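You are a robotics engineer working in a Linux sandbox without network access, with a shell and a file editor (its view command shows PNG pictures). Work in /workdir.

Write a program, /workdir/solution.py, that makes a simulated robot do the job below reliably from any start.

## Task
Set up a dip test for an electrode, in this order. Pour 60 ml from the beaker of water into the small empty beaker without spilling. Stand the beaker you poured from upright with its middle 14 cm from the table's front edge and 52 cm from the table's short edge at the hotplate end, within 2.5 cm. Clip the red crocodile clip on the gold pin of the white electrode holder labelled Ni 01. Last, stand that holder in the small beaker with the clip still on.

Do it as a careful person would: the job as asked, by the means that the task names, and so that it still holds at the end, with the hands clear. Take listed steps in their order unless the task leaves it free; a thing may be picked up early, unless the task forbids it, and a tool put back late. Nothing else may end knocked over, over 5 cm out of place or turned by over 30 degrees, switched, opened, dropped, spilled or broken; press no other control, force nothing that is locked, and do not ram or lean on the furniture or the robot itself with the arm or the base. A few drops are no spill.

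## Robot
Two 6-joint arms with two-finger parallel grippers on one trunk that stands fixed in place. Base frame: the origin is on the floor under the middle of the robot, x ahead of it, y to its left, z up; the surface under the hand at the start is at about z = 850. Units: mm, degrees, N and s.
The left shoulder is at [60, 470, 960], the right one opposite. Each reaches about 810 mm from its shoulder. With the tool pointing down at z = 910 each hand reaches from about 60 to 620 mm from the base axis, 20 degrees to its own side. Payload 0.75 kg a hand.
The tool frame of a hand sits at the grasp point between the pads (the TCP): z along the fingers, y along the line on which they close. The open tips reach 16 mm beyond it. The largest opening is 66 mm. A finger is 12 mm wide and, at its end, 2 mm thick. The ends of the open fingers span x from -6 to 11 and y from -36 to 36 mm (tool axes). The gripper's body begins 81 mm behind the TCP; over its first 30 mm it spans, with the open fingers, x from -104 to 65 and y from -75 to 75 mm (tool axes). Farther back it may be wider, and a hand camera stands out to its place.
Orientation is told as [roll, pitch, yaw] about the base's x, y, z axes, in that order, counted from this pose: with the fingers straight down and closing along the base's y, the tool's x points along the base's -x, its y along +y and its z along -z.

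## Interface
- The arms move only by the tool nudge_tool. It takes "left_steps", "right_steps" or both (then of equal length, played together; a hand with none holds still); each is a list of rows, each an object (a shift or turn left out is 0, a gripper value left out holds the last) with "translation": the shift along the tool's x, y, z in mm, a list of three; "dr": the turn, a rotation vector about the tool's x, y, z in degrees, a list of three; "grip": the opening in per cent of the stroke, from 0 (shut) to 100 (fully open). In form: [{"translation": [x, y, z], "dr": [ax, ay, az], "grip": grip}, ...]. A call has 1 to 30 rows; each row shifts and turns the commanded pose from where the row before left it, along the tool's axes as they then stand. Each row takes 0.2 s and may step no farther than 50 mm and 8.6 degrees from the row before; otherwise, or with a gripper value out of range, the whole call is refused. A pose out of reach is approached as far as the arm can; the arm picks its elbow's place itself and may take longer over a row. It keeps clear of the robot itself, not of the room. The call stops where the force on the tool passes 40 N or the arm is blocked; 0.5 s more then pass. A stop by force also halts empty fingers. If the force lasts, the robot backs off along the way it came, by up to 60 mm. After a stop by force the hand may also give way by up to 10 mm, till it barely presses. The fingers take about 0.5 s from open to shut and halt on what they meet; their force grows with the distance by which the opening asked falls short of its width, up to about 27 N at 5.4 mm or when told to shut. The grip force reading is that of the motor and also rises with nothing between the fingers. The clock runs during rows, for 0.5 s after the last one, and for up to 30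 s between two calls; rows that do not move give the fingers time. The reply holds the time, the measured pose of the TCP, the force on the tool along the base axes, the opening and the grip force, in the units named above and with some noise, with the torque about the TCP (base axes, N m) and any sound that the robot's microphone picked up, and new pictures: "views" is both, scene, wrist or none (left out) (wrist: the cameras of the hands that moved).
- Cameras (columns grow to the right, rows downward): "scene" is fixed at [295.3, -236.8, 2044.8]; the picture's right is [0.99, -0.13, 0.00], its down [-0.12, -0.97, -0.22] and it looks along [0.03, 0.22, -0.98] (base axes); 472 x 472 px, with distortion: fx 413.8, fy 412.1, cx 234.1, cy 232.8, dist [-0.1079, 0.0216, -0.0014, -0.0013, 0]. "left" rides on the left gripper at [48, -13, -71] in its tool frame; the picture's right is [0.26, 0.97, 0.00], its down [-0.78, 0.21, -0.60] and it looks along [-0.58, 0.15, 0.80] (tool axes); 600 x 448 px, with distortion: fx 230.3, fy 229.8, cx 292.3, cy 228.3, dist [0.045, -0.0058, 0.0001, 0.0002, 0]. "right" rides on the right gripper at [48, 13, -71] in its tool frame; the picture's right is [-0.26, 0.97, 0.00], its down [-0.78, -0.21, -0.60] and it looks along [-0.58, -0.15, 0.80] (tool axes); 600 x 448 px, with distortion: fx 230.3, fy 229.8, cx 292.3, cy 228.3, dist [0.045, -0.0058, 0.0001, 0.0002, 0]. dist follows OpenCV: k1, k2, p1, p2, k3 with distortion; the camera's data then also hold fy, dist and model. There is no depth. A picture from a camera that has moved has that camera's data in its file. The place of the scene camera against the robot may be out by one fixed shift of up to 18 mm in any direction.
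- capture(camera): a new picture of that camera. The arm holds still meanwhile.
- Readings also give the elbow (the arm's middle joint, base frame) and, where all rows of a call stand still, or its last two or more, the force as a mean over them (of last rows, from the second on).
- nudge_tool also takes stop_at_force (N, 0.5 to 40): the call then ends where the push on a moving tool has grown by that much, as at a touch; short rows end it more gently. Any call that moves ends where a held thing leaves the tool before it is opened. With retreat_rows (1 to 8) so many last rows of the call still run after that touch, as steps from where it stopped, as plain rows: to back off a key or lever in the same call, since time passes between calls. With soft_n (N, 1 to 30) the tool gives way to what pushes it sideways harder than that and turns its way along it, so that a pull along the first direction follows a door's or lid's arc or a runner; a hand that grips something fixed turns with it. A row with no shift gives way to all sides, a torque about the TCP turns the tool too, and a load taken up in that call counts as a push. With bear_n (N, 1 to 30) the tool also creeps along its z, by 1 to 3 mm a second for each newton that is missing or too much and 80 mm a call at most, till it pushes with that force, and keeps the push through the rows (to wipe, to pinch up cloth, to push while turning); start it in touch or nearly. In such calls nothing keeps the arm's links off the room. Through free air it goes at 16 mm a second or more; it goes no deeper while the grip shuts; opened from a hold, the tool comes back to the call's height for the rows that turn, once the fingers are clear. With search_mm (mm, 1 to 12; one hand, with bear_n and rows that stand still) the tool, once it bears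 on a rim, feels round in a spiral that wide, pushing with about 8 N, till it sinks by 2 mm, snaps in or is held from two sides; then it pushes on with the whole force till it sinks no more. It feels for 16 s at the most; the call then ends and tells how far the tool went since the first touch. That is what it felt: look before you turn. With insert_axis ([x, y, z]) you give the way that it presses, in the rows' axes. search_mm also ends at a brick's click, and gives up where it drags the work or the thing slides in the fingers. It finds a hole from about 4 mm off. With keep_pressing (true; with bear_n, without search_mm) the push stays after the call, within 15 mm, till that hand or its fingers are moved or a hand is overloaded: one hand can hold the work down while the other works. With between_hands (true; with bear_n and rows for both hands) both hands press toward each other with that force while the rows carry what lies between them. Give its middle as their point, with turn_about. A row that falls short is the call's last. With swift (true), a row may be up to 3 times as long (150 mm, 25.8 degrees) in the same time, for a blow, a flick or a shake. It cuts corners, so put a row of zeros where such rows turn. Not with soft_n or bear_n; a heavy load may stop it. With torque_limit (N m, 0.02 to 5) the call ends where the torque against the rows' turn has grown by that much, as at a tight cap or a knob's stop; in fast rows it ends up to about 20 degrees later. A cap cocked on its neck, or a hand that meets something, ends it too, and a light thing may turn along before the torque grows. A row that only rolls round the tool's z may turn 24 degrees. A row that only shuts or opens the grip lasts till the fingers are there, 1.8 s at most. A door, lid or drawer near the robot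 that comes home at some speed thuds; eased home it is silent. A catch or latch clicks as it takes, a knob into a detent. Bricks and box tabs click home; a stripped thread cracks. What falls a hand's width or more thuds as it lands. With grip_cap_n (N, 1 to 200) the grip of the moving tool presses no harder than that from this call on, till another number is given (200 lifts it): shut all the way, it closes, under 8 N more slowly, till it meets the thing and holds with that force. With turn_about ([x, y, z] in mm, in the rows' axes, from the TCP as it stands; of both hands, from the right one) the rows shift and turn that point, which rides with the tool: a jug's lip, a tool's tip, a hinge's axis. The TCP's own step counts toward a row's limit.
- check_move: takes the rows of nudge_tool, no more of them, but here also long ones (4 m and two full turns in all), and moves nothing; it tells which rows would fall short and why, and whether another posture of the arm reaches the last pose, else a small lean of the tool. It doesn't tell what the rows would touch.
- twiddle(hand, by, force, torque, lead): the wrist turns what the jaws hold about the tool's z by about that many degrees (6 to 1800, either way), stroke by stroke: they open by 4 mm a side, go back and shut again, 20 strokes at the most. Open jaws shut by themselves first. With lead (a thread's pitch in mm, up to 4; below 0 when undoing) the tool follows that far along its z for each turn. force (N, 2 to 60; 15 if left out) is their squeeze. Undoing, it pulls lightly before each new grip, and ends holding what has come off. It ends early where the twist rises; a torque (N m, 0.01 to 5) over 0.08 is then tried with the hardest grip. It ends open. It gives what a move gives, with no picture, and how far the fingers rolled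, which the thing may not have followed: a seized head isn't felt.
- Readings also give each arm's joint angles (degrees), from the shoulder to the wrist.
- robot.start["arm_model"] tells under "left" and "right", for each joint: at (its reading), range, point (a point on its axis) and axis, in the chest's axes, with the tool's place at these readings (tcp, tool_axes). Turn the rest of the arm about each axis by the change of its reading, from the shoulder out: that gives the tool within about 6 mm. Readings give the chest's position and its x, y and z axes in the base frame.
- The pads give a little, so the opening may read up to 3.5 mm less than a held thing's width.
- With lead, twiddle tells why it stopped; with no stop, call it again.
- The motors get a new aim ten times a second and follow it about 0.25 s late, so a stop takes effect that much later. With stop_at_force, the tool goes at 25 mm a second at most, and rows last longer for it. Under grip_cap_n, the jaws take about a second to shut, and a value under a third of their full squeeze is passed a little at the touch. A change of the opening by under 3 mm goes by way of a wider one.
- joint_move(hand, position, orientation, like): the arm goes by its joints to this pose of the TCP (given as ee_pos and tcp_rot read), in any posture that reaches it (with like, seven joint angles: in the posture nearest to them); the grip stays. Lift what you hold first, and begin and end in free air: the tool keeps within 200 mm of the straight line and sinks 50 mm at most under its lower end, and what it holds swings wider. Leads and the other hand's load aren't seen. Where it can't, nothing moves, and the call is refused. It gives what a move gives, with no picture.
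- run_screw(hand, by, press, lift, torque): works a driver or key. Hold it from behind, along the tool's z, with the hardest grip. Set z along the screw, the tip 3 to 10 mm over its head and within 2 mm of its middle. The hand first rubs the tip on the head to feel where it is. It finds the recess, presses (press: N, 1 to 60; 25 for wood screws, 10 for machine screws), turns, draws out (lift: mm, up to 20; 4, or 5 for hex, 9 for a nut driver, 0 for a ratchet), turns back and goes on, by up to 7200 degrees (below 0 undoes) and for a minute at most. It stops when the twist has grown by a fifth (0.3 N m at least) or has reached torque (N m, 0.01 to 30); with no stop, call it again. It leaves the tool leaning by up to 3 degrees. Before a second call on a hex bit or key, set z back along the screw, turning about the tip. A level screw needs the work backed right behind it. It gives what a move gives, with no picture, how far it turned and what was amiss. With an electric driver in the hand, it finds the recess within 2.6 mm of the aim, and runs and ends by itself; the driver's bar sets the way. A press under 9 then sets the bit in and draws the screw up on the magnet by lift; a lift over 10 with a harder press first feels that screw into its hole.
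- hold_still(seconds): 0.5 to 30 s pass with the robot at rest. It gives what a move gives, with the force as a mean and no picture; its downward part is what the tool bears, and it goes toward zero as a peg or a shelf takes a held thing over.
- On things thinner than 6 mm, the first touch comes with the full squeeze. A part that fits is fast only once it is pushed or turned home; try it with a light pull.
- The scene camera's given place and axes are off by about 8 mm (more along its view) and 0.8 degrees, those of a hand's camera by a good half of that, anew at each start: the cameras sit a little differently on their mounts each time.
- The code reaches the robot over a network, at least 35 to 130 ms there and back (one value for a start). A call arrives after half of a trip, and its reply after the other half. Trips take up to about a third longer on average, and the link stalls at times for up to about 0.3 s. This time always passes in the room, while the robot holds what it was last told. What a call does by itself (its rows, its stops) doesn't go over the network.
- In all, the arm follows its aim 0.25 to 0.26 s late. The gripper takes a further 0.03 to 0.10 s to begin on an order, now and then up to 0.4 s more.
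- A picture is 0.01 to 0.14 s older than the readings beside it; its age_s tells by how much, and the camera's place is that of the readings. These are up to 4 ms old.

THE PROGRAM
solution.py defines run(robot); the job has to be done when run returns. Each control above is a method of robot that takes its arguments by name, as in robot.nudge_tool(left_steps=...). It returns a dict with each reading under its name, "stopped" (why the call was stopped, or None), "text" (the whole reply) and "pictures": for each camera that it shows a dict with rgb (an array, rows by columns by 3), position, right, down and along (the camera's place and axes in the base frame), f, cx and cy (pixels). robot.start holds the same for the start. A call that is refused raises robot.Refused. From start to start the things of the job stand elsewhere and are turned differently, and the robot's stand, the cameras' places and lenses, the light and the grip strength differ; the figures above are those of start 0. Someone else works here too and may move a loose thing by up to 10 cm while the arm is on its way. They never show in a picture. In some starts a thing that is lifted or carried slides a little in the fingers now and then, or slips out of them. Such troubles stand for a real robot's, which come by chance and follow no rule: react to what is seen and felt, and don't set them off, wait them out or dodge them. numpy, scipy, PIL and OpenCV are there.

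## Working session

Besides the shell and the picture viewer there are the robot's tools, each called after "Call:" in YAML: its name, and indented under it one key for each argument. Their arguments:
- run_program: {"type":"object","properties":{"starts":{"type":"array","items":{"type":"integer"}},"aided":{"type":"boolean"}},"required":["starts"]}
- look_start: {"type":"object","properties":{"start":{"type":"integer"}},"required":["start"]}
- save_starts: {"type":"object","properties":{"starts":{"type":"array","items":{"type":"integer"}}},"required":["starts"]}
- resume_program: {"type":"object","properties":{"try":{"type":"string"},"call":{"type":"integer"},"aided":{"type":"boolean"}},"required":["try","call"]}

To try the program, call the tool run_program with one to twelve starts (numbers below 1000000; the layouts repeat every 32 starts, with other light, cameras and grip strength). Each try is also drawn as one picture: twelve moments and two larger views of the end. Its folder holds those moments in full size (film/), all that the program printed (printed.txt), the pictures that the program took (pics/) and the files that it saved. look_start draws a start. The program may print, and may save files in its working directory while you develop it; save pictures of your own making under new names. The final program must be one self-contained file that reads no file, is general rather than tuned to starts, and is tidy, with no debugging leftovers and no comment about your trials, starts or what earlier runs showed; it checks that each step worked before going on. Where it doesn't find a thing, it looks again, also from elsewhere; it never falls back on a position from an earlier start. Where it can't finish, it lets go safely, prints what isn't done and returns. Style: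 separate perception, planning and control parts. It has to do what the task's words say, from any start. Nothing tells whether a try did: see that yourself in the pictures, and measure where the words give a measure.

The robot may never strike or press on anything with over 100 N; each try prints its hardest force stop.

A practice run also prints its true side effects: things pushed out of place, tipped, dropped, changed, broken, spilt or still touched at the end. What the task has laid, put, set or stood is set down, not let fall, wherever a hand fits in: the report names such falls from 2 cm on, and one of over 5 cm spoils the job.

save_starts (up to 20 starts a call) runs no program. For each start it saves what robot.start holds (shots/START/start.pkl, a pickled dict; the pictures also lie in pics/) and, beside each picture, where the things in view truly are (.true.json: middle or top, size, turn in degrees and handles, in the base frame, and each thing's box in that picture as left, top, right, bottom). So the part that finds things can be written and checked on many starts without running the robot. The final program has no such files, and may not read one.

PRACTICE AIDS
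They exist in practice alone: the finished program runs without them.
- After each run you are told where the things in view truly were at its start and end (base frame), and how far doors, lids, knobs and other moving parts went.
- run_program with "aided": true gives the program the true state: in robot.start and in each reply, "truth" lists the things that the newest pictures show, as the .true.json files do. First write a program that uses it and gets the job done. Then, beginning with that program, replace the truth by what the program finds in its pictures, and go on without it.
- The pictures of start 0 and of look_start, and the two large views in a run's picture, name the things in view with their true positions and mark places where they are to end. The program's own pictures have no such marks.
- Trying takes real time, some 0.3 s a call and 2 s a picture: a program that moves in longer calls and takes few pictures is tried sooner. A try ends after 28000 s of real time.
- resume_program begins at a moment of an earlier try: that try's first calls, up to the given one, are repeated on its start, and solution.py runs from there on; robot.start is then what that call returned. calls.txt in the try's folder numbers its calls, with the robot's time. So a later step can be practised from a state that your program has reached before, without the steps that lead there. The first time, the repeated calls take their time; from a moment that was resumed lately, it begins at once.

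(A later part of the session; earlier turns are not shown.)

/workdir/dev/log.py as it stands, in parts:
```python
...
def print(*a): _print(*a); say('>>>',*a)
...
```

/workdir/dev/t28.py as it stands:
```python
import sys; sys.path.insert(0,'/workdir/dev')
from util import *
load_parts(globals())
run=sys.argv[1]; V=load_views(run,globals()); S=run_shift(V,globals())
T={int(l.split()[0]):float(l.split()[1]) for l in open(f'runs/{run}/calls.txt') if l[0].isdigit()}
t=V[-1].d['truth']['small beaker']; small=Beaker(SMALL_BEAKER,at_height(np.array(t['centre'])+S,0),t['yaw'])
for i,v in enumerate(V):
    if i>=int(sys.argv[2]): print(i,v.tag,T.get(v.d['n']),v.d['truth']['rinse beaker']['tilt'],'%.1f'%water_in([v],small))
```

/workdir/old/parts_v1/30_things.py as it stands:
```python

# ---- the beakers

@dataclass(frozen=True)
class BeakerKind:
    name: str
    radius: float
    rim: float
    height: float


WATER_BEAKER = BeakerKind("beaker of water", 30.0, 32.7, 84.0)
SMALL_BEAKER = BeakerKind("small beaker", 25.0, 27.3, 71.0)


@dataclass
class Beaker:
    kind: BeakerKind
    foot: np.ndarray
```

```bash
cd /workdir && cat parts/70_bench.py parts/77_electrode.py
```

```text
# ---- looking

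class Bench:
    """Both arms, and what they have seen of the table."""

    SWEEPS = {"left": [(360, 520, 220, 75, 10), (340, 330, 230, -85, 8), (480, 330, 220, -100, 8),
                       (400, 60, 210, -20, 10), (350, 190, 230, 0, 5)],
              "right": [(340, -250, 230, 85, 8), (480, -200, 210, 100, 10), (400, -60, 210, 20, 10), (380, -190, 220, 0, 5)]}
    OVER_BEAKERS, OVER_HOLDER = 94.0, 140.0
    RESTS = {"left": (300, 400, 220, -20, 10), "right": (300, -400, 220, 20, 10)}

    def __init__(self, robot):
        self.left, self.right = Arm(robot, "left"), Arm(robot, "right")
        self.front = self.side = None
        self.things = {}
        self.floor = self.OVER_BEAKERS

    def other(self, arm):
        return self.right if arm is self.left else self.left

    def space(self, arm, opening=None, other_postures=()):
        """The room for an arm's moves above all that stands on the table."""
        other = self.other(arm)
        points = [arm_points(other.calibration, q, other.outside()) for q in (other.q, *other_postures)]
        beakers = [thing for thing in self.things.values() if isinstance(thing, Beaker)]
        back = math.inf if self.front is None else self.front + BARE_DEPTH
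        return Space(arm.calibration, arm.outside(opening), cKDTree(np.vstack(points)), beakers, back, self.floor)

    def go_to(self, arm, x, y, height, azimuth, lean):
        """Swing an arm to a pose high above the table, if there is a way."""
        postures = arm.calibration.postures(Pose(at_height((x, y), height), tool_rotation(azimuth, lean)))
        goal, space = nearest(postures, np.array([0, 0, 90, 0, 90, 0])), self.space(arm)
        route = goal is not None and space.margin(goal) >= 0 and space.route(arm.q, goal)
        if route:
            arm.swing(route)
        return bool(route)

    def rest(self, arm):
        if not self.go_to(arm, *self.RESTS[arm.side]):
            raise Failure(f"the {arm.side} arm has no way back to its side")

    def rest_both(self):
        self.rest(self.right)
        self.rest(self.left)

    def sweep(self, arm, take_picture):
        return [take_picture() for stop in self.SWEEPS[arm.side] if self.go_to(arm, *stop)]

    def survey(self):
        """Calibrate both hands, and find the table's edges and all the things."""
        for arm in (self.left, self.right):
            arm.take_command()
        views = {}
        for arm in (self.left, self.right):
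            self.rest(self.other(arm))
            views[arm] = arm.calibrate([arm.first_snapshot, *self.sweep(arm, arm.snapshot)])
        self.rest(self.right)
        self.find_edges(views[self.left])
        self.shift_right_hand(views[self.right], whole_steps(self.left.calibration.base_shift - self.right.calibration.base_shift))
        for arm, kind in ((self.left, WATER_BEAKER), (self.left, SMALL_BEAKER), (self.right, HOLDER), (self.right, CLIP)):
            self.things[kind] = self.search(kind, views[arm])[0]
        self.match_hands(views[self.left], views[self.right])

    def find_edges(self, views):
        for _ in range(3):
            front, side = table_edge(views, -heading(0)), table_edge(views, heading(90))
            if front is not None and side is not None:
                self.front, self.side = -front, side
                return
            x, y = np.random.default_rng(len(views)).uniform(-30, 30, 2)
            stops = [(340 + x, 520 + y, 170, 60, 15), (300 + x, 250 + y, 170, -60, 0)]
            views = views + [self.left.look() for stop in stops if self.go_to(self.left, *stop)]
        raise Failure("the table's edges can't be made out")

    def shift_right_hand(self, views, step):
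        self.right.calibration.shift_table(step)
        for view in views:
            view.pose = view.pose.shifted(step)

    def match_hands(self, left_views, right_views):
        """Each hand knows the lattice only up to whole steps: take the step at which they see the same things."""
        small, holder = self.things[SMALL_BEAKER], self.things[HOLDER]

        def agreement(step):
            return (replace(small, foot=small.foot - step).refitted(right_views, 2.0).score
                    + replace(holder, pose=holder.pose.shifted(step)).refitted(left_views, 2.0).score - norm(step) / 1000)

        step = max(block(*[(0, -HOLE_PITCH, HOLE_PITCH)] * 2, (0,)), key=agreement)
        self.shift_right_hand(right_views, step)
        for kind in (HOLDER, CLIP):
            self.things[kind].pose = self.things[kind].pose.shifted(step)

    def search(self, kind, views, centre=None):
        """Where the pictures may show a thing, around a place or anywhere, the likeliest first."""
        half = 0.46 * BARE_DEPTH
        squares = [([self.front + half, y], half) for y in (-half, half)] if centre is None else [(centre, 130.0)]
        taken = [thing.top for thing in self.things.values() if isinstance(thing, Beaker) and thing.kind is not kind]
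        found = [thing for square in squares for thing in kind.candidates(views, *square)]
        return sorted(found, key=lambda thing: any(norm(thing.top - top) < 45 for top in taken) - thing.score)

    def look_at(self, arm, target, distances, slant=0.0, side=None, space=None):
        """Take a picture of a point from about this far off the vertical, and from this side if one is given."""
        def cost(sight):
            aside = 0.0 if side is None else abs(wrap(azimuth_of(-sight) - side)) / 50
            return abs(math.degrees(math.acos(-sight[2])) - slant) / 10 + aside

        route = (space or self.space(arm)).viewpoint(arm.q, target, distances, cost)
        if route is None:
            raise Hidden(f"the {arm.side} hand has no place from which to see {target.round()}")
        arm.swing(route)
        return arm.look()

    def guesses(self, arm, kind):
        """Where a thing may be: where it was, then near there, then anywhere on the table."""
        last, views = self.things[kind], []
        yield last
        with suppress(Hidden):
            for slant, side in ((0, None), (25, 180)):
                views.append(self.look_at(arm, at_height(last.top, 0), (300, 250), slant, side))
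            yield from self.search(kind, views, last.top)[:2]
        views += self.sweep(arm, arm.look) or [arm.look()]
        yield from self.search(kind, views)[:3]

    def locate(self, arm, kind):
        """Find a thing and measure its place from close above."""
        for guess in self.guesses(arm, kind):
            with suppress(Hidden):
                view = self.look_at(arm, guess.top, (145, 180, 220))
                thing = guess.refitted([view], 6.0)
                if thing.score > kind.CLEAR_FIT:
                    self.things[kind] = self.examine(arm, thing, view) if isinstance(thing, Beaker) else thing
                    return self.things[kind]
        raise Failure(f"the {kind.name} is nowhere to be seen")

    def examine(self, arm, beaker, from_above):
        """Look at a beaker from its sides too, for its spout and its water."""
        views = [from_above]
        near_side = azimuth_of(arm.chain.shoulder - beaker.foot)
        for turn in (-45, 45, 0, 90):
            views.append(self.look_at(arm, beaker.top - 20 * UP, (180, 220), 40.0, near_side + turn))
            beaker, lead = with_spout(views, beaker)
            if len(views) > 2 and lead > 0.03:
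                break
        beaker = replace(beaker, ml=water_in(views[1:], beaker), score=score_at(views, beaker.kind, beaker.pose))
        if not beaker.refitted(views[-1:], 1.0).score > 0.15:
            raise Failure(f"the {beaker.kind.name} didn't stay in its place")
        return beaker

    def watch(self, arm, other_postures=(), side=90.0):
        """Place an idle hand where it sees the small beaker, out of the other arm's way."""
        space = self.space(arm, other_postures=other_postures)
        target = self.things[SMALL_BEAKER].top
        if arm is self.right:
            return self.look_at(arm, target, (180, 220, 260), 45.0, -side, space)
        return self.look_at(arm, target + 20 * UP, (210, 250, 300, 350), 50.0, side, replace(space, sight=0.75))

    def small_stays(self, view):
        """Whether a watching hand's picture shows the small beaker where it was. If it shows it elsewhere, that is noted."""
        small = self.things[SMALL_BEAKER]
        seen = small.refitted([view], 5.0)
        if seen.score > 0.125 and norm(seen.foot - small.foot) < 3.5:
            return True
        seen = self.search(SMALL_BEAKER, [view], small.top)[0]
        if seen.score > SMALL_BEAKER.CLEAR_FIT:
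            self.things[SMALL_BEAKER] = replace(small, foot=seen.foot)
        return False

    def check_small(self, view):
        if not self.small_stays(view):
            raise Failure("the small beaker isn't where it was")

    def watched_small(self, arm):
        """The small beaker, found anew if the watching hand no longer sees it in its place."""
        if not self.small_stays(arm.look()):
            if self.other(arm).load is None:
                self.rest(self.other(arm))
            self.locate(arm, SMALL_BEAKER)
            self.watch(arm)
        return self.things[SMALL_BEAKER]

    def withdraw(self, arm):
        """Draw an empty hand back along its fingers and raise it above all that stands on the table."""
        def lowest():
            return arm.pose.apply(arm.outside())[:, 2].min() - TABLE_Z

        if lowest() < self.floor:
            back = -arm.pose.rot[:, 2] if arm.pose.rot[2, 2] > -0.7 else UP
            arm.move(arm.pose.shifted(65 * back), speed=35)
        while lowest() < self.floor:
            higher = nearest(arm.calibration.postures(arm.pose.shifted((self.floor + 6 - lowest()) * UP)), arm.q)
            arm.swing([arm.q - [0, 4, 0, 0, 0, 0] if higher is None else higher], speed=90)


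# ---- the work with the electrode

class ElectrodeWork:
    """The right hand clips the lead on and stands the holder; the left hand watches the small beaker."""

    CLIP_WIDTHS, HOLDER_WIDTHS = (15.0, 27.0), (6.0, 17.0)

    def __init__(self, bench):
        self.bench, self.arm, self.watcher = bench, bench.right, bench.left
        self.grasped_at, self.way_back = None, []
        self.clipped = False

    def space(self):
        return self.bench.space(self.arm, CLIP_OPENING)

    def locate_holder(self):
        """Find the lying holder and see whether the clip is on its pin. Returns its pose."""
        self.arm.grip(STROKE)
        holder = self.bench.locate(self.arm, HOLDER).pose
        view = self.bench.look_at(self.arm, holder.apply([PIN_TIP - 10, 0, 0]), (145, 180, 220))
        self.clipped = is_clipped([view], holder)
        return holder

    def clip_on(self):
        arm, bench = self.arm, self.bench
        bench.rest(arm)
        bench.watch(self.watcher)
        for _ in range(3):
            holder = self.locate_holder()
            if self.clipped:
                return
            clip = bench.locate(arm, CLIP)
            small, space = bench.watched_small(self.watcher), self.space()

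            def plan_at(place):
                return plan_holder(space, arm.q, place, small) and plan_clipping(space, arm.q, clip.pose, place)

            plan = plan_at(holder)
            if plan:
                break
            self.draw_holder(*required(plan_room(space, arm.q, holder, clip.pose, small, plan_at), "make room for the clip"))
        route, lean = required(plan, "take the clip to the pin")
        arm.swing(route)
        self.pick_up(CLIP, lambda pose: clip_grasp(pose, lean), CLIP_OPENING, self.CLIP_WIDTHS)
        self.push_on()
        self.let_go(CLIP_OPENING)
        self.locate_holder()
        if not self.clipped:
            raise Failure("the clip isn't on the pin")

    def pick_up(self, kind, grasp_of, opening, widths):
        """Come down on a lying thing, aiming anew on the way, and shut the fingers on it."""
        arm, thing = self.arm, self.bench.things[kind]
        arm.grip(opening)
        self.bench.check_small(self.watcher.look())
        for height, reach in ((45.0, 5.0), (14.0, 3.0)):
            thing = self.seen_again(thing, reach)
            arm.move(grasp_of(thing.pose).shifted(height * UP), speed=50)
        thing = self.seen_again(thing, 2.0)
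        self.grasped_at = grasp_of(thing.pose)
        arm.settle(self.grasped_at.shifted(14 * UP), 0.7)
        arm.move(self.grasped_at, speed=20)
        arm.settle(self.grasped_at, 0.8, tries=3)
        arm.grasp(kind, thing.pose, widths)

    def seen_again(self, thing, reach, view=None):
        thing = thing.refitted([view or self.arm.look()], reach)
        if thing.score < 0.2:
            raise Failure(f"the {thing.kind.name} isn't where it was")
        self.bench.things[thing.kind] = thing
        return thing

    def draw_holder(self, route, grasp, end):
        """Draw the lying holder along the table."""
        hold = self.bench.things[HOLDER].pose.inverse() @ grasp
        self.arm.swing(route)
        self.pick_up(HOLDER, lambda pose: pose @ hold, HOLDER_OPENING, self.HOLDER_WIDTHS)
        self.arm.move(self.grasped_at.shifted(3 * UP), end.shifted(3 * UP), end, speed=25, turn_speed=20)
        self.let_go(HOLDER_OPENING)

    def let_go(self, opening):
        arm = self.arm
        self.bench.things[arm.load] = Lying(arm.load, arm.load.laid(arm.pose @ arm.held))
        arm.release(opening)
        self.bench.withdraw(arm)

    def aim_clip(self, clip_reach, holder_reach):
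        """Measure the clip in the hand and the holder on the table in one picture. Returns the holder's pose."""
        arm = self.arm
        view = arm.look()
        clip, score = fit_outline([view], CLIP, arm.pose @ arm.held, LYING, clip_reach, Pose(arm.pose.pos, np.eye(3)))
        if score < 0.2 or not arm.holds():
            raise Failure("the clip has slipped in the fingers")
        arm.held = arm.pose.inverse() @ clip
        CLIP.hide(view, clip)
        return self.seen_again(self.bench.things[HOLDER], holder_reach, view).pose

    def push_on(self):
        """Take the clip to the pin and push it on until it snaps."""
        arm = self.arm
        low = replace(touching(self.space()), hand=hand_points(CLIP_OPENING - 8))
        ready = before_pin(self.bench.things[HOLDER].pose, arm.held, PIN_GAP + 4)
        arm.swing(required(low_way(low, arm.q, ready.shifted(8 * UP), 14.0), "take the clip to the pin"), speed=60, turn_speed=25)
        for holder_reach in (6.0, 15.0, 15.0):
            for reaches in ((12.0, holder_reach), (2.5, 2.5), (2.0, 2.0)):
                holder = self.aim_clip(*reaches)
                arm.move(before_pin(holder, arm.held, PIN_GAP), speed=25, turn_speed=15)
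                arm.settle(before_pin(holder, arm.held, PIN_GAP), 0.5, 0.7, tries=8)
            arm.heard = ""
            for depth in (6.0, 13.0, 16.0):
                arm.move(before_pin(holder, arm.held, -depth), speed=8)
                if "snap" in arm.heard:
                    return
            arm.move(before_pin(holder, arm.held, PIN_GAP), speed=12)
        raise Failure("the clip doesn't take on the pin")

    def dip(self):
        arm, bench = self.arm, self.bench
        if bench.floor == Bench.OVER_HOLDER and self.holder_stands():
            return
        if not self.clipped:
            self.clip_on()
        for _ in range(3):
            holder, small, space = bench.things[HOLDER].pose, bench.watched_small(self.watcher), self.space()

            def plan_at(place):
                return plan_holder(space, arm.q, place, small)

            plan = plan_at(holder)
            if plan:
                break
            self.draw_holder(*required(plan_room(space, arm.q, holder, None, small, plan_at), "make room for the holder"))
            self.locate_holder()
        route, lean, azimuth, postures = required(plan, "take the holder to the small beaker")
        arm.swing(route)
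        bench.watch(self.watcher, postures, azimuth + 60)
        self.pick_up(HOLDER, lambda pose: holder_grasp(pose, lean), HOLDER_OPENING, self.HOLDER_WIDTHS)
        arm.held = arm.held.shifted(-arm.held.pos * [0, 1, 0])
        arm.move(arm.pose.shifted(HOVER * UP), speed=50)
        self.stand_in(self.carry_to_beaker())
        if not self.holder_stands():
            raise Failure("the holder doesn't stand in the small beaker with the clip on")

    def carry_to_beaker(self):
        """Bring the holder upright over the small beaker and measure how it hangs. Returns the poses of the dip."""
        arm, small = self.arm, self.bench.things[SMALL_BEAKER]
        route, azimuth, tilt = required(plan_dip(self.space(), arm.q, arm.held, small), "stand the holder")
        self.way_back, self.bench.floor = [arm.q], Bench.OVER_HOLDER
        arm.swing(route, speed=90, turn_speed=25)
        self.way_back = route[::-1] + self.way_back
        views = [arm.look(), self.watcher.look()]
        self.bench.check_small(views[1])
        held, score = hold_seen(views, HOLDER, arm.pose, arm.held, 1.0, 9.0)
        if score < 0.12 or not arm.holds():
            raise Failure("the holder has slipped in the fingers")
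        arm.held = held
        return dip_poses(held, small, azimuth, tilt)

    def stand_in(self, poses):
        arm = self.arm
        over, down, away = poses
        arm.move(over, speed=30, turn_speed=15)
        arm.move(down.shifted(10 * UP), speed=30)
        arm.settle(down.shifted(10 * UP))
        arm.move(down, speed=10)
        arm.release(22.0, HOLDER_OPENING)
        self.way_back = []
        arm.move(away, speed=30)
        self.bench.withdraw(arm)

    def holder_stands(self):
        """Whether both hands see the holder standing in the small beaker with the clip on its pin."""
        bench, small = self.bench, self.bench.things[SMALL_BEAKER]
        self.arm.grip(STROKE)
        views = [bench.look_at(self.arm, small.top, (220, 260, 300), 45.0, -90.0), self.watcher.look()]
        holder, score = holder_in_beaker(views, small)
        if score < 0.1:
            bench.floor = Bench.OVER_BEAKERS
            return False
        if not is_clipped(views, holder):
            raise Failure("the clip isn't on the standing holder's pin")
        return True

    def put_down(self):
        """After a failure, lay down what the hand holds."""
        arm, self.clipped = self.arm, False
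        if arm.load and arm.opening > 0.7:
            while self.way_back:
                arm.swing([self.way_back.pop(0)], speed=60, turn_speed=25)
            if arm.pose.pos[2] > TABLE_Z + 50:
                down = laying_pose(self.space(), arm.q, arm.held, self.grasped_at)
                arm.move(down.shifted(HOVER * UP), down, speed=40)
            else:
                arm.move(replace(arm.pose, pos=at_height(arm.pose.pos, self.grasped_at.pos[2] - TABLE_Z + 0.5)), speed=25)
        if arm.load:
            self.way_back = []
            self.let_go(CLIP_OPENING)
```

```bash
cd /workdir && cat > /tmp/a.py <<'E'
import pickle,glob,collections,re
c=collections.Counter()
for f in sorted(glob.glob('runs/02[57]*/rec.pkl')):
    R=pickle.load(open(f,'rb'))
    for i,(k,d) in enumerate(R):
        t=d.get('text','')
        if 'reach' in t or d.get('stopped'):
            print(f,i,k,[l[:250] for l in t.split('\n') if 'reach' in l],d.get('stopped'),[x for x in d if x not in R[1][1] and not x.startswith(('left','right'))])
print(R[5][1].keys()); print(R[5][1]['text'])
E
python /tmp/a.py | cut -c1-700
```

```text
runs/025_start102/rec.pkl 62 nudge_tool [] stopped in row 3 (left hand): the force on the tool passed its limit at 40 N (the readings are from after the stop); the commanded pose is now the measured one ['stops so far', 'stopped in row 3 (left hand)']
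runs/025_start127/rec.pkl 282 nudge_tool [] stopped in row 1 (left hand): the force on the tool passed its limit at 40 N (the readings are from after the stop); the commanded pose is now the measured one ['stops so far', 'stopped in row 1 (left hand)']
runs/025_start127/rec.pkl 287 nudge_tool [] stopped in row 1 (left hand): the force on the tool passed its limit at 40 N (the readings are from after the stop); the commanded pose is now the measured one ['stops so far', 'stopped in row 1 (left hand)']
runs/025_start127/rec.pkl 290 nudge_tool [] stopped in row 2 (left hand): the force on the tool passed its limit at 40 N (the readings are from after the stop); the commanded pose is now the measured one ['stops so far', 'stopped in row 2 (left hand)']
runs/025_start127/rec.pkl 293 nudge_tool [] stopped in row 2 (left hand): the force on the tool passed its limit at 40 N (the readings are from after the stop); the commanded pose is now the measured one ['stops so far', 'stopped in row 2 (left hand)']
runs/027_start138/rec.pkl 37 nudge_tool ["left hand out of reach, approached as far as the arm can: row 14 (row 14: the arm can't take that pose from this posture; short by 6.0 mm and 7.0 degrees)"] None []
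runs/027_start138/rec.pkl 42 nudge_tool ['left hand out of reach, approached as far as the arm can: row 7 (row 7: the arm is stretched; short by 11.0 mm and 4.0 degrees)'] None []
runs/027_start138/rec.pkl 46 nudge_tool ['left hand out of reach, approached as far as the arm can: row 3 (row 3: the arm is stretched; short by 14.0 mm and 5.0 degrees)'] None []
runs/027_start138/rec.pkl 48 nudge_tool ['left hand out of reach, approached as far as the arm can: row 9 (row 9: joint 4, 6 at its end (1 is at the shoulder); short by 4.0 mm and 3.0 degrees)'] None []
runs/027_start138/rec.pkl 58 nudge_tool ['left hand out of reach, approached as far as the arm can: row 9 (row 9: the arm is stretched; short by 5.0 mm and 2.0 degrees)'] None []
runs/027_start138/rec.pkl 66 nudge_tool ['left hand out of reach, approached as far as the arm can: row 8 (row 8: the arm is stretched; short by 20.0 mm and 7.0 degrees)'] None []
runs/027_start138/rec.pkl 69 nudge_tool ['left hand out of reach, approached as far as the arm can: row 3 (row 3: the arm is stretched; short by 26.0 mm and 8.0 degrees)'] None []
runs/027_start138/rec.pkl 71 nudge_tool ['left hand out of reach, approached as far as the arm can: row 1 (row 1: the arm is stretched; short by 15.0 mm and 5.0 degrees)'] None []
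runs/027_start138/rec.pkl 74 nudge_tool ['left hand out of reach, approached as far as the arm can: row 10 (row 10: the arm is stretched; short by 20.0 mm and 7.0 degrees)'] None []
runs/027_start138/rec.pkl 75 nudge_tool ['left hand out of reach, approached as far as the arm can: row 1 (row 1: joint 5 at its end (1 is at the shoulder); short by 5.0 mm and 1.0 degrees)'] None []
runs/027_start138/rec.pkl 77 nudge_tool ['left hand out of reach, approached as far as the arm can: row 1 (row 1: the arm is stretched; short by 16.0 mm and 5.0 degrees)'] None []
runs/027_start138/rec.pkl 78 nudge_tool ['left hand out of reach, approached as far as the arm can: row 11 (row 11: joint 6 at its end (1 is at the shoulder); short by 18.0 mm and 4.0 degrees)'] None []
runs/027_start138/rec.pkl 80 nudge_tool ['left hand out of reach, approached as far as the arm can: row 3 (row 3: the arm is stretched; short by 27.0 mm and 6.0 degrees)'] None []
runs/027_start138/rec.pkl 82 nudge_tool ['left hand out of reach, approached as far as the arm can: row 1 (row 1: the arm is stretched; short by 26.0 mm and 7.0 degrees)'] None []
runs/027_start138/rec.pkl 85 nudge_tool ['left hand out of reach, approached as far as the arm can: row 7 (row 7: joint 2 at its end (1 is at the shoulder); short by 9.0 mm and 3.0 degrees)'] None []
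runs/027_start138/rec.pkl 88 nudge_tool ['left hand out of reach, approached as far as the arm can: row 5 (row 5: joint 4 at its end (1 is at the shoulder); short by 14.0 mm and 9.0 degrees)'] None ['the left wrist leant on something, up to 9 N']
runs/027_start138/rec.pkl 89 nudge_tool [] stopped in row 13 (left hand): the force on the tool passed its limit at 40 N (the readings are from after the stop); the commanded pose is now the measured one ['the left wrist leant on something, up to 21 N', 'stops so far', 'stopped in row 13 (left hand)']
runs/027_start138/rec.pkl 127 nudge_tool ["left hand out of reach, approached as far as the arm can: row 23 (row 23: the arm can't take that pose from this posture; short by 4.0 mm and 2.0 degrees)"] None ['stops so far']
runs/027_start138/rec.pkl 130 nudge_tool ['left hand out of reach, approached as far as the arm can: row 3 (row 3: joint 4 at its end (1 is at the shoulder); short by 30.0 mm and 7.0 degrees)'] None ['stops so far']
runs/027_start138/rec.pkl 132 nudge_tool ['left hand out of reach, approached as far as the arm can: row 25 (row 25: joint 4 at its end (1 is at the shoulder); short by 20.0 mm and 6.0 degrees)'] None ['stops so far']
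runs/027_start138/rec.pkl 135 nudge_tool ["left hand out of reach, approached as far as the arm can: row 10 (row 10: the arm would meet the robot's body; short by 19.0 mm and 4.0 degrees)"] None ['heard', 'stops so far']
runs/027_start138/rec.pkl 137 nudge_tool ["left hand out of reach, approached as far as the arm can: row 1 (row 1: the arm would meet the robot's body; short by 8.0 mm and 7.0 degrees)"] None ['heard', 'stops so far']
runs/027_start138/rec.pkl 140 nudge_tool ['left hand out of reach, approached as far as the arm can: row 14 (row 14: joint 5 at its end (1 is at the shoulder); short by 11.0 mm and 3.0 degrees)'] None ['stops so far']
runs/027_start138/rec.pkl 142 nudge_tool ['left hand out of reach, approached as far as the arm can: row 2 (row 2: joint 5 at its end (1 is at the shoulder); short by 20.0 mm and 9.0 degrees)'] None ['stops so far']
runs/027_start138/rec.pkl 144 nudge_tool ['left hand out of reach, approached as far as the arm can: row 1 (row 1: joint 5 at its end (1 is at the shoulder); short by 15.0 mm and 7.0 degrees)'] None ['stops so far']
runs/027_start138/rec.pkl 146 nudge_tool ['left hand out of reach, approached as far as the arm can: row 1 (row 1: joint 5 at its end (1 is at the shoulder); short by 10.0 mm and 6.0 degrees)'] None ['stops so far']
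runs/027_start138/rec.pkl 147 nudge_tool ['left hand out of reach, approached as far as the arm can: row 1 (row 1: joint 5 at its end (1 is at the shoulder); short by 13.0 mm and 6.0 degrees)'] None ['stops so far']
runs/027_start138/rec.pkl 149 nudge_tool ['left hand out of reach, approached as far as the arm can: row 4 (row 4: joint 5 at its end (1 is at the shoulder); short by 29.0 mm and 8.0 degrees)'] None ['stops so far']
runs/027_start138/rec.pkl 152 nudge_tool [] stopped in row 4 (left hand): the force on the tool passed its limit at 40 N (the readings are from after the stop); the commanded pose is now the measured one ['stops so far', 'stopped in row 4 (left hand)']
runs/027_start138/rec.pkl 180 nudge_tool [] stopped in row 8 (left hand): the force on the tool passed its limit at 40 N (the readings are from after the stop); the commanded pose is now the measured one ['stops so far', 'stopped in row 8 (left hand)']
runs/027_start138/rec.pkl 205 nudge_tool [] stopped in row 5 (left hand): the force on the tool passed its limit at 40 N (the readings are from after the stop); the commanded pose is now the measured one ['stops so far', 'stopped in row 5 (left hand)']
dict_keys(['stopped', 'text', 'taken', 'truth', 'pictures'])
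taken
```

```bash
cd /workdir && cat > /tmp/a.py <<'E'
import pickle,glob,collections,re
import numpy as np
R=pickle.load(open('runs/027_start138/rec.pkl','rb'))
for i in (36,37,38):
    print(i,R[i][0],R[i][1].keys()); print(R[i][1]['text'])
for f in sorted(glob.glob('runs/02[57]*/rec.pkl')):
    R=pickle.load(open(f,'rb'))
    out=[]
    for side in ('left','right'):
        q=[(i,d[side+'_joint angles'][5]) for i,(k,d) in enumerate(R) if side+'_joint angles' in d]
        out+=[(side[0],b[0],a[1],b[1]) for a,b in zip(q,q[1:]) if a[1]*b[1]<0]
        out+=[(side[0],'min',min(abs(x[1]) for x in q))]
    print(f,out)
E
python /tmp/a.py | cut -c1-900; sed -n 1,40p runs/027_start138/log.txt | cut -c1-200
```

```text
36 capture dict_keys(['stopped', 'text', 'taken', 'truth', 'pictures'])
taken
37 nudge_tool dict_keys(['stopped', 'text', 't', 'left_ee_pos', 'left_tcp_rot', 'left_wrist_force', 'left_moment', 'left_grip_width', 'left_grasp_force', 'left_joint angles', 'left_elbow', 'left hand out of reach, approached as far as the arm can', 'right_ee_pos', 'right_tcp_rot', 'right_wrist_force', 'right_moment', 'right_grip_width', 'right_grasp_force', 'right_joint angles', 'right_elbow', "left joints allow a turn about the tool's z of", 'chest position', 'chest axes', 'truth', 'pictures'])
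t: 96.8
left_ee_pos: [636.4, 85.7, 1129.2]
left_tcp_rot: [9.2, -82.2, -42.5]
left_wrist_force: [-10.3, 10.4, 7.3]
left_moment: [0.13, 0.22, 0.38]
left_grip_width: 65.9
left_grasp_force: 0.0
left_joint angles: [33.9, 28.9, 0.0, 68.4, -56.8, 0.8, 55.6]
left_elbow: [224.0, 360.1, 1194.1]
left hand out of reach, approached as far as the arm can: row 14 (row 14: the arm can't take that pose from this posture; short by 6.0 mm and 7.0 degrees)
right_ee_pos: [315.3, -390.5, 1070.5]
right_tcp_rot: [-1.9, -10.3, 22.7]
right_wrist_force: [-0.7, 0.4, 0.0]
right_moment: [-0.03, -0.02, -0.02]
right_grip_width: 65.9
right_grasp_force: 0.1
right_joint angles: [18.1, -24.2, 0.0, 112.5, -1.0, 81.3, -4.4]
right_elbow: [-5.0, -491.2, 1258.1]
left joints allow a turn about the tool's z of: [340.0, -350.0]
chest position: [-0.0, 0.0, 960.0]
chest axes: [[1.0, 0.0, 0.0], [0.0, 1.0, 0.0], [0.0, 0.0, 1.0]]
38 nudge_tool dict_keys(['stopped', 'text', 't', 'left_ee_pos', 'left_tcp_rot', 'left_wrist_force', 'left_moment', 'left_grip_width', 'left_grasp_force', 'left_joint angles', 'left_elbow', 'right_ee_pos', 'right_tcp_rot', 'right_wrist_force', 'right_moment', 'right_grip_width', 'right_grasp_force', 'right_joint angles', 'right_elbow', "right joints allow a turn about the tool's z of", 'chest position', 'chest axes', 'truth', 'pictures'])
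t: 100.2
left_ee_pos: [637.0, 86.2, 1130.1]
left_tcp_rot: [10.2, -82.4, -43.4]
left_wrist_force: [-7.3, 9.1, 6.7]
left_moment: [0.17, 0.15, 0.3]
left_grip_width: 65.9
left_grasp_force: 0.2
left_joint angles: [33.8, 29.0, 0.0, 68.2, -57.1, 0.7, 55.7]
left_elbow: [224.0, 360.1, 1194.1]
right_ee_pos: [368.7, 19.6, 996.2]
right_tcp_rot: [-1.7, -28.1, 93.4]
right_wrist_force: [-14.1, -17.4, -5.4]
right_moment: [-0.28, 0.13, 0.09]
right_grip_width: 65.9
right_grasp_force: 0.0
right_joint angles: [52.1, 30.1, 0.0, 63.3, 18.5, 64.9, -45.6]
right_elbow: [183.9, -310.9, 1189.9]
right joints allow a turn about the tool's z of: [220.0, -130.0]
chest position: [-0.0, 0.0, 960.0]
chest axes: [[1.0, 0.0, 0.0], [0.0, 1.0, 0.0], [0.0, 0.0, 1.0]]
runs/025_start100/rec.pkl [('l', 'min', 53.0), ('r', 297, 94.0, -39.3), ('r', 299, -68.2, 49.1), ('r', 'min', 39.3)]
runs/025_start102/rec.pkl [('l', 28, 56.3, -64.6), ('l', 30, -64.6, 58.9), ('l', 74, 56.4, -64.5), ('l', 76, -64.5, 58.5), ('l', 80, 53.6, -49.8), ('l', 82, -49.8, 47.0), ('l', 'min', 24.8), ('r', 206, 94.5, -42.5), ('r', 228, -9.4, 52.0), ('r', 'min', 9.4)]
runs/025_start106/rec.pkl [('l', 37, 73.3, -90.1), ('l', 71, -35.2, 53.3), ('l', 'min', 21.7), ('r', 204, 83.3, -58.4), ('r', 225, -14.8, 31.4), ('r', 'min', 14.8)]
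runs/025_start107/rec.pkl [('l', 37, 80.4, -86.9), ('l', 47, -51.8, 45.0), ('l', 56, 80.2, -86.1), ('l', 90, -77.6, 23.0), ('l', 'min', 23.0), ('r', 237, 87.3, -51.8), ('r', 255, -6.8, 41.3), ('r', 'min', 6.8)]
runs/025_start109/rec.pkl [('l', 43, 71.5, -47.6), ('l', 78, -45.0, 54.6), ('l', 'min', 39.9), ('r', 327, 86.0, -26.3), ('r', 349, -14.8, 32.5), ('r', 354, 36.8, -6.9), ('r', 363, -66.3, 20.7), ('r', 'min', 6.9)]
runs/025_start112/rec.pkl [('l', 'min', 28.4), ('r', 204, 90.3, -24.0), ('r', 225, -44.4, 17.3), ('r', 'min', 17.3)]
runs/025_start115/rec.pkl [('l', 37, 68.7, -22.6), ('l', 92, -67.3, 29.3), ('l', 'min', 22.6), ('r', 210, 70.6, -58.3), ('r', 228, -12.8, 37.1), ('r', 'min', 12.8)]
runs/025_start116/rec.pkl [('l', 76, 65.2, -59.1), ('l', 78, -59.1, 48.0), ('l', 82, 70.8, -50.9), ('l', 84, -50.9, 58.3), ('l', 138, 65.4, -59.4), ('l', 140, -59.4, 47.8), ('l', 'min', 31.2), ('r', 291, 97.4, -46.9), ('r', 313, -18.3, 45.2), ('r', 321, 4.6, -52.7), ('r', 330, -64.9, 36.6), ('r', 'min', 4.6)]
runs/025_start119/rec.pkl [('l', 'min', 13.9), ('r', 152, 83.6, -38.8), ('r', 177, -9.1, 37.6), ('r', 'min', 9.1)]
runs/025_start127/rec.pkl [('l', 64, 65.0, -46.2), ('l', 67, -78.0, 64.2), ('l', 136, 85.3, -72.6), ('l', 141, -77.9, 60.4), ('l', 158, 77.2, -46.2), ('l', 188, -49.3, 67.3), ('l', 208, 77.6, -46.2), ('l', 237, -51.2, 62.3), ('l', 257, 78.3, -44.2), ('l', 'min', 37.9), ('r', 'min', 49.2)]
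runs/025_start96/rec.pkl [('l', 'min', 22.5), ('r', 201, 95.9, -35.1), ('r', 223, -23.6, 31.9), ('r', 'min', 23.6)]
runs/025_start97/rec.pkl [('l', 'min', 29.6), ('r', 247, 97.7, -50.7), ('r', 270, -45.3, 13.4), ('r', 278, 43.2, -3.4), ('r', 288, -64.5, 21.2), ('r', 'min', 3.4)]
runs/027_start100/rec.pkl [('l', 'min', 45.1), ('r', 200, 93.1, -40.6), ('r', 223, -9.5, 37.5), ('r', 'min', 9.5)]
runs/027_start102/rec.pkl [('l', 29, 47.5, -55.2), ('l', 31, -55.2, 76.3), ('l', 215, 69.1, -42.6), ('l', 218, -70.9, 70.5), ('l', 'min', 19.7), ('r', 170, 96.2, -43.3), ('r', 191, -51.7, 0.6), ('r', 'min', 0.6)]
runs/027_start109/rec.pkl [('l', 'min', 33.5), ('r', 275, 83.9, -29.9), ('r', 296, -8.6, 42.1), ('r', 'min', 8.6)]
runs/027_start112/rec.pkl [('l', 'min', 29.3), ('r', 177, 80.7, -35.4), ('r', 202, -9.5, 44.6), ('r', 'min', 9.5)]
runs/027_start116/rec.pkl [('l', 29, 26.5, -65.8), ('l', 33, -89.5, 10.3), ('l', 217, 72.5, -46.0), ('l', 220, -72.5, 69.2), ('l', 'min', 10.3), ('r', 177, 88.2, -56.8), ('r', 192, -5.4, 51.4), ('r', 'min', 5.4)]
runs/027_start127/rec.pkl [('l', 37, 67.3, -51.6), ('l', 95, -59.5, 31.7), ('l', 'min', 31.7), ('r', 159, 85.9, -34.9), ('r', 177, -50.2, 8.6), ('r', 'min', 8.6)]
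runs/027_start138/rec.pkl [('l', 128, 0.9, -10.9), ('l', 132, -3.8, 10.9), ('l', 'min', 0.7), ('r', 'min', 64.4)]
runs/027_start143/rec.pkl [('l', 37, 70.8, -102.2), ('l', 72, -28.4, 57.9), ('l', 'min', 23.5), ('r', 207, 83.7, -49.4), ('r', 229, -10.7, 34.8), ('r', 'min', 10.7)]
runs/027_start151/rec.pkl [('l', 'min', 25.4), ('r', 178, 104.0, -11.3), ('r', 194, -17.8, 33.0), ('r', 'min', 11.3)]
runs/027_start152/rec.pkl [('l', 37, 70.9, -100.9), ('l', 76, -53.5, 35.9), ('l', 85, 70.9, -85.2), ('l', 127, -53.8, 35.9), ('l', 136, 70.9, -85.3), ('l', 200, -65.4, 29.8), ('l', 'min', 28.2), ('r', 425, 78.3, -60.3), ('r', 447, -17.1, 28.9), ('r', 'min', 17.1)]
runs/027_start96/rec.pkl [('l', 'min', 22.0), ('r', 193, 97.0, -31.1), ('r', 212, -13.6, 36.6), ('r', 'min', 13.6)]
runs/027_start97/rec.pkl [('l', 'min', 23.1), ('r', 207, 79.9, -56.7), ('r', 228, -10.5, 39.3), ('r', 'min', 10.5)]
[13] left calibrated [  0.1   0.1   0.4  -0.   -0.3   0.6  -5.4   0.9  13.7   0.5   0.1  -0.2 -11.2 -11.2   0.3] [-11.6 -11.7   0. ] [164, 99, 154, 163, 231, 226]
[22] right calibrated [ -0.4   0.1  -0.4   1.4  -0.1   2.    4.2  -4.   -4.8   0.1   0.   -0.2  10.  -12.7   0.5] [ 10.2 -10.3   0. ] [116, 146, 146, 211, 210]
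[23] edges 278.0 686.0 SH [-12.5 -11.8   0. ] [-14.8 -10.3   0. ]
[23]     beaker of water 0.33 err [-0.3 -0.4  0. ] tilt 0.0/0 az 0/96.0
[23]     small beaker 0.29 err [ 0.   0.2 -0.5] tilt 0.0/0 az 0/-100.0
[23]     electrode holder 0.35 err [-0.8 -0.3  0.4] tilt 88.0/88 az -0/-90.0
[23]     red clip 0.23 err [-0.3 -0.3  0.5] tilt 90.0/90 az 88/0.0
[26]   refit pour/locate_beakers/locate v11 holes 95 0.40 by [-0.1 -0.1] err [-0.1  0.1 -0.5] tilt 0.0/0 az 0/-100.0
[28]   spout -102 lead 0.062
[30]   spout -102 lead 0.084
[30]   water small beaker v13 0.0 tilt 0
[30]   refit locate_beakers/locate/examine v13 holes 153 0.39 by [-0.5 -0.4] err [-0.2 -0.3 -0.5] tilt 0.0/0 az -102/-100.0
[30] located left small beaker 0.36 err [ 0.3  0.1 -0.5] tilt 0.0/0 az -102/-100.0 ml 0.0
[32]   refit pour/locate_beakers/locate v14 holes 230 0.32 by [-1.2 -0.7] err [-1.5 -1.   0. ] tilt 0.0/0 az 0/96.0
[34]   spout 96 lead 0.079
[36]   spout 98 lead 0.098
[36]   water beaker of water v16 148.3 tilt 0
[36]   refit locate_beakers/locate/examine v16 holes 177 0.43 by [-0.1  0.1] err [-0.  -0.1  0. ] tilt 0.0/0 az 98/96.0
[36] located left beaker of water 0.35 err [ 0.1 -0.2  0. ] tilt 0.0/0 az 98/96.0 ml 148.3
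[36] plan_pour 0.1s NONE
[36] plan_turn 13.9s [np.float64(-145.3366508941604)]
[39]   refit pick_up/check_small/small_stays v17 holes 75 0.46 by [-0.1  1.1] err [ 0.2  1.2 -0.5] tilt 0.0/0 az -102/-100.0
[40]   refit shift/pick_up/offset_of v18 holes 0 0.00 by [10.5 -7.9] err [10.6 -8.2  0. ] tilt 0.0/0 az 98/96.0
[41]   refit shift/pick_up/offset_of v19 holes 76 0.49 by [ 0.2 -0.6] err [ 0.3 -0.9  0. ] tilt 0.0/0 az 98/96.0
[44]   refit shift/pick_up/offset_of v20 holes 0 0.00 by [10.5 -7.9] err [10.6 -8.2  0. ] tilt 0.0/0 az 98/96.0
[45]   refit shift/pick_up/offset_of v21 holes 79 0.47 by [ 0.3 -0.8] err [ 0.4 -1.1  0. ] tilt 0.0/0 az 98/96.0
[50]   refit shift/pick_up/offset_of v22 holes 0 0.00 by [10.5 -7.9] err [10.6 -8.2  0. ] tilt 0.0/0 az 98/96.0
[51]   refit shift/pick_up/offset_of v23 holes 80 0.48 by [ 0.2 -0.6] err [ 0.3 -0.9  0. ] tilt 0.0/0 az 98/96.0
[64] >>> Could not pour 60 ml into the small beaker: the left hand missed the beaker of water.
[68]   refit pour/locate_beakers/locate v24 holes 26 0.00 by [-6.1  9.5] err [-5.8  9.5 -0.5] tilt 0.0/0 az -102/-100.0
[76]   refit pour/locate_beakers/locate v27 holes 0 0.00 by [-8. -8.] err [-141.5 -141.7   -0.5] tilt 0.0/0 az 0/-100.0
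[79]   refit pour/locate_beakers/locate v28 holes 143 0.00 by [-8. -8.] err [-141.5 -140.2   -0.5] tilt 0.0/0 az 0/-100.0
[89] >>>   !! 89 stopped in row 13 (left hand): the force on the tool passed its limit at 40 N (the readings are from after the stop); the commanded pose is now the measured one None []
[89] >>> Could not pour 60 ml into the small beaker: the left arm was stopped in row 13 (left hand): the force on the tool passed its limit at 40 N (the readings are from after the stop); the commande
[96]   refit pour/locate_beakers/locate v32 holes 89 0.01 by [-1.2  1.1] err [73.1 54.2 -0.5] tilt 0.0/0 az -102/-89.0
[102]   refit pour/locate_beakers/locate v35 holes 102 0.45 by [0.4 0.2] err [ 0.3  0.6 -0.5] tilt 0.0/0 az 0/-89.0
[104]   spout -88 lead 0.062
[106]   spout -88 lead 0.054
[106]   water small beaker v37 0.0 tilt 88
[106]   refit locate_beakers/locate/examine v37 holes 40 0.38 by [-0.4 -0.5] err [-0.1  0.1 -0.5] tilt 0.0/0 az -88/-89.0
```

```bash
cd /workdir && python dev/t28.py 030_start127 22; grep -h "located left beaker of water" runs/02[57]*/log.txt | awk '{print $NF}' | tr '\n' ' '; grep -n "def water_in" -A32 parts/30_things.py; cat dev/t13.py | head -60
```

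```text
22 r:pour/carry_to_pour/check_hold 108.8 0 0.0
23 r:pour/carry_to_pour/watched_small 109.5 0 0.0
24 r:pour/carry_to_pour/watched_small 115.8 0 0.0
25 l:tip/follow_hold/check_hold 116.1 0 44.7
26 r:tip/follow_hold/check_hold 116.3 0 0.0
27 l:tip/follow_hold/check_hold 145.7 27 0.0
28 r:tip/follow_hold/check_hold 145.8 27 0.0
29 r:attempt/pour/tip 146.5 27 0.0
30 r:attempt/pour/tip 149.9 30 50.8
31 r:attempt/pour/tip 152.6 2 49.7
32 r:attempt/pour/tip 152.9 2 49.9
33 r:pour/tip/look_at 158.0 2 49.0
148.4 84.9 85.6 85.3 85.9 84.9 149.0 148.6 84.9 85.9 149.3 147.3 88.5 89.4 148.8 148.8 148.3 86.8 87.9 149.1 149.4 149.5 149.6 84.4 149.6 85.8 85.0 150.1 86.7 86.6 85.4 85.8 148.0 148.8 92.8 93.4 93.3 148.2 85.6 86.0 149.7 149.6 79.9 79.7 79.7 79.7 79.5 80.1 148.2 148.5 148.7 87.4 89.7 150.1 149.4 80.7 148.6 89.3 91.2 148.6 85.7 86.8 149.6 149.0 86.1 85.6 149.3 89.5 88.9 148.8 87.1 87.9 148.8 88.7 88.2 148.3 148.8 148.9 88.3 88.6 148.9 89.7 90.2 149.2 149.7 149.4 88.9 88.0 148.6 148.9 85.7 86.2 149.7 149.4 88.1 88.9 143:def water_in(views, beaker):
144-    """Millilitres in a standing beaker, read from where the bluish water ends on its far wall."""
145-    kind, heights = beaker.kind, np.arange(7.0, beaker.kind.height - 6, 0.25)
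146-    ring = kind.ring(kind.bore - 0.6, 0.0, 72)
147-    slopes = []
148-    for view in views:
149-        far_side = ring[ring[:, 0] < -4] @ rotation(azimuth_of(view.pose.pos - beaker.foot) * UP).T
150-        wall = beaker.foot + far_side + heights[:, None, None] * UP
151-        slope = 4 * ndimage.gaussian_filter1d(view.sample(blurred(view.channels["red"], 0.7), wall), 3, axis=0, order=1)
152-        slopes.append(np.sort(slope * view.sees(wall))[:, 6:-9].mean(1))
153-    slope = np.mean(slopes, 0)
154-    if slope.max() < 0.0045:
155-        return 0.0
156-    top = np.maximum(slope - 0.7 * slope.max(), 0) * (abs(heights - heights[np.argmax(slope)]) < 4)
157-    return float(top @ heights / top.sum() - kind.FLOOR) * kind.ml_per_mm
exec(open('dev/t12.py').read().split("if __name__")[0])
tilts=(tilt_leaving(150),tilt_leaving(90)); rng=np.random.default_rng(int(sys.argv[1])); MOVE=len(sys.argv)==3
for s in list(range(int(sys.argv[1])%2,32,2))*(3 if MOVE else 1) if len(sys.argv)<4 else [4,13]:
    water,small,goal,e=scene(s); t0=time.time(); txt=''
    holder=HOLDER.lying(e+[66-32.5,-170,0],0); clip=CLIP.lying(e+[146-5.5,-251-1,0],90)
    while MOVE:
        s2=replace(small,foot=small.foot+rng.uniform(50,100)*heading(rng.uniform(0,360))); w2=water
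        if rng.random()<.3: s2,w2=small,replace(water,foot=water.foot+rng.uniform(50,100)*heading(rng.uniform(0,360)))
        if norm(s2.foot-w2.foot)>85 and s2.distance(holder.apply(HOLDER.surface()))>15 and s2.distance(clip.apply(CLIP.surface()))>15 and min(s2.foot[0],w2.foot[0])>e[0]-134+50 and norm(s2.foot-goal)>70: small,water=s2,w2; break
    for k in range(3):
        sp=space(L,[water,small],e,floor=95)
        P=plan_pour(sp,L.q,water,small,tilts)
        if P: break
        T=plan_turn(sp,L.q,water,small,goal,tilts)
        if T is None: txt+=' NOTURN'; break
        txt+=' turn %d->%d moved %d'%(water.spout,T[3],norm(T[2]-water.foot)); water=replace(water,spout=T[3],foot=T[2])
    if P is None: txt+=' NO POUR %s %s'%(water.foot,small.foot)
    else:
        route,pour,way=P; hi=pour.held.inverse(); way=np.array(way)
        q0=nearest(L.calibration.postures(pour.pose(0)),way[-20])
        S=plan_standing(sp,q0,pour.held,places_around(goal,small),range(-180,180,15))
        txt+=' aside %d dir %d stand %s'%(-azimuth_of(hi.rot[:,2]),pour.direction,S and len(S[0]))
    t1=time.time()
    sp=space(R,[replace(water,foot=goal),small],e,floor=85)
    C=plan_clipping(sp,R.q,clip,holder); H=plan_holder(sp,R.q,holder,small); M=''
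    if not(C and H):
        M=plan_room(sp,R.q,holder,clip,small,lambda h:plan_clipping(sp,R.q,clip,h) and plan_holder(sp,R.q,h,small)); M='NO ROOM %s'%small.foot if M is None else ('room',(M[2].pos-M[1].pos)[:2],holder.local(M[1].pos))
    if not MOVE or 'NO' in txt+str(M) or 'None' in txt: print(s,'%.1fs'%(t1-t0),txt,'| %.1fs'%(time.time()-t1),(small.foot-holder.pos)[:2],'clip',C and C[1],'holder',H and H[1:3],M)
```

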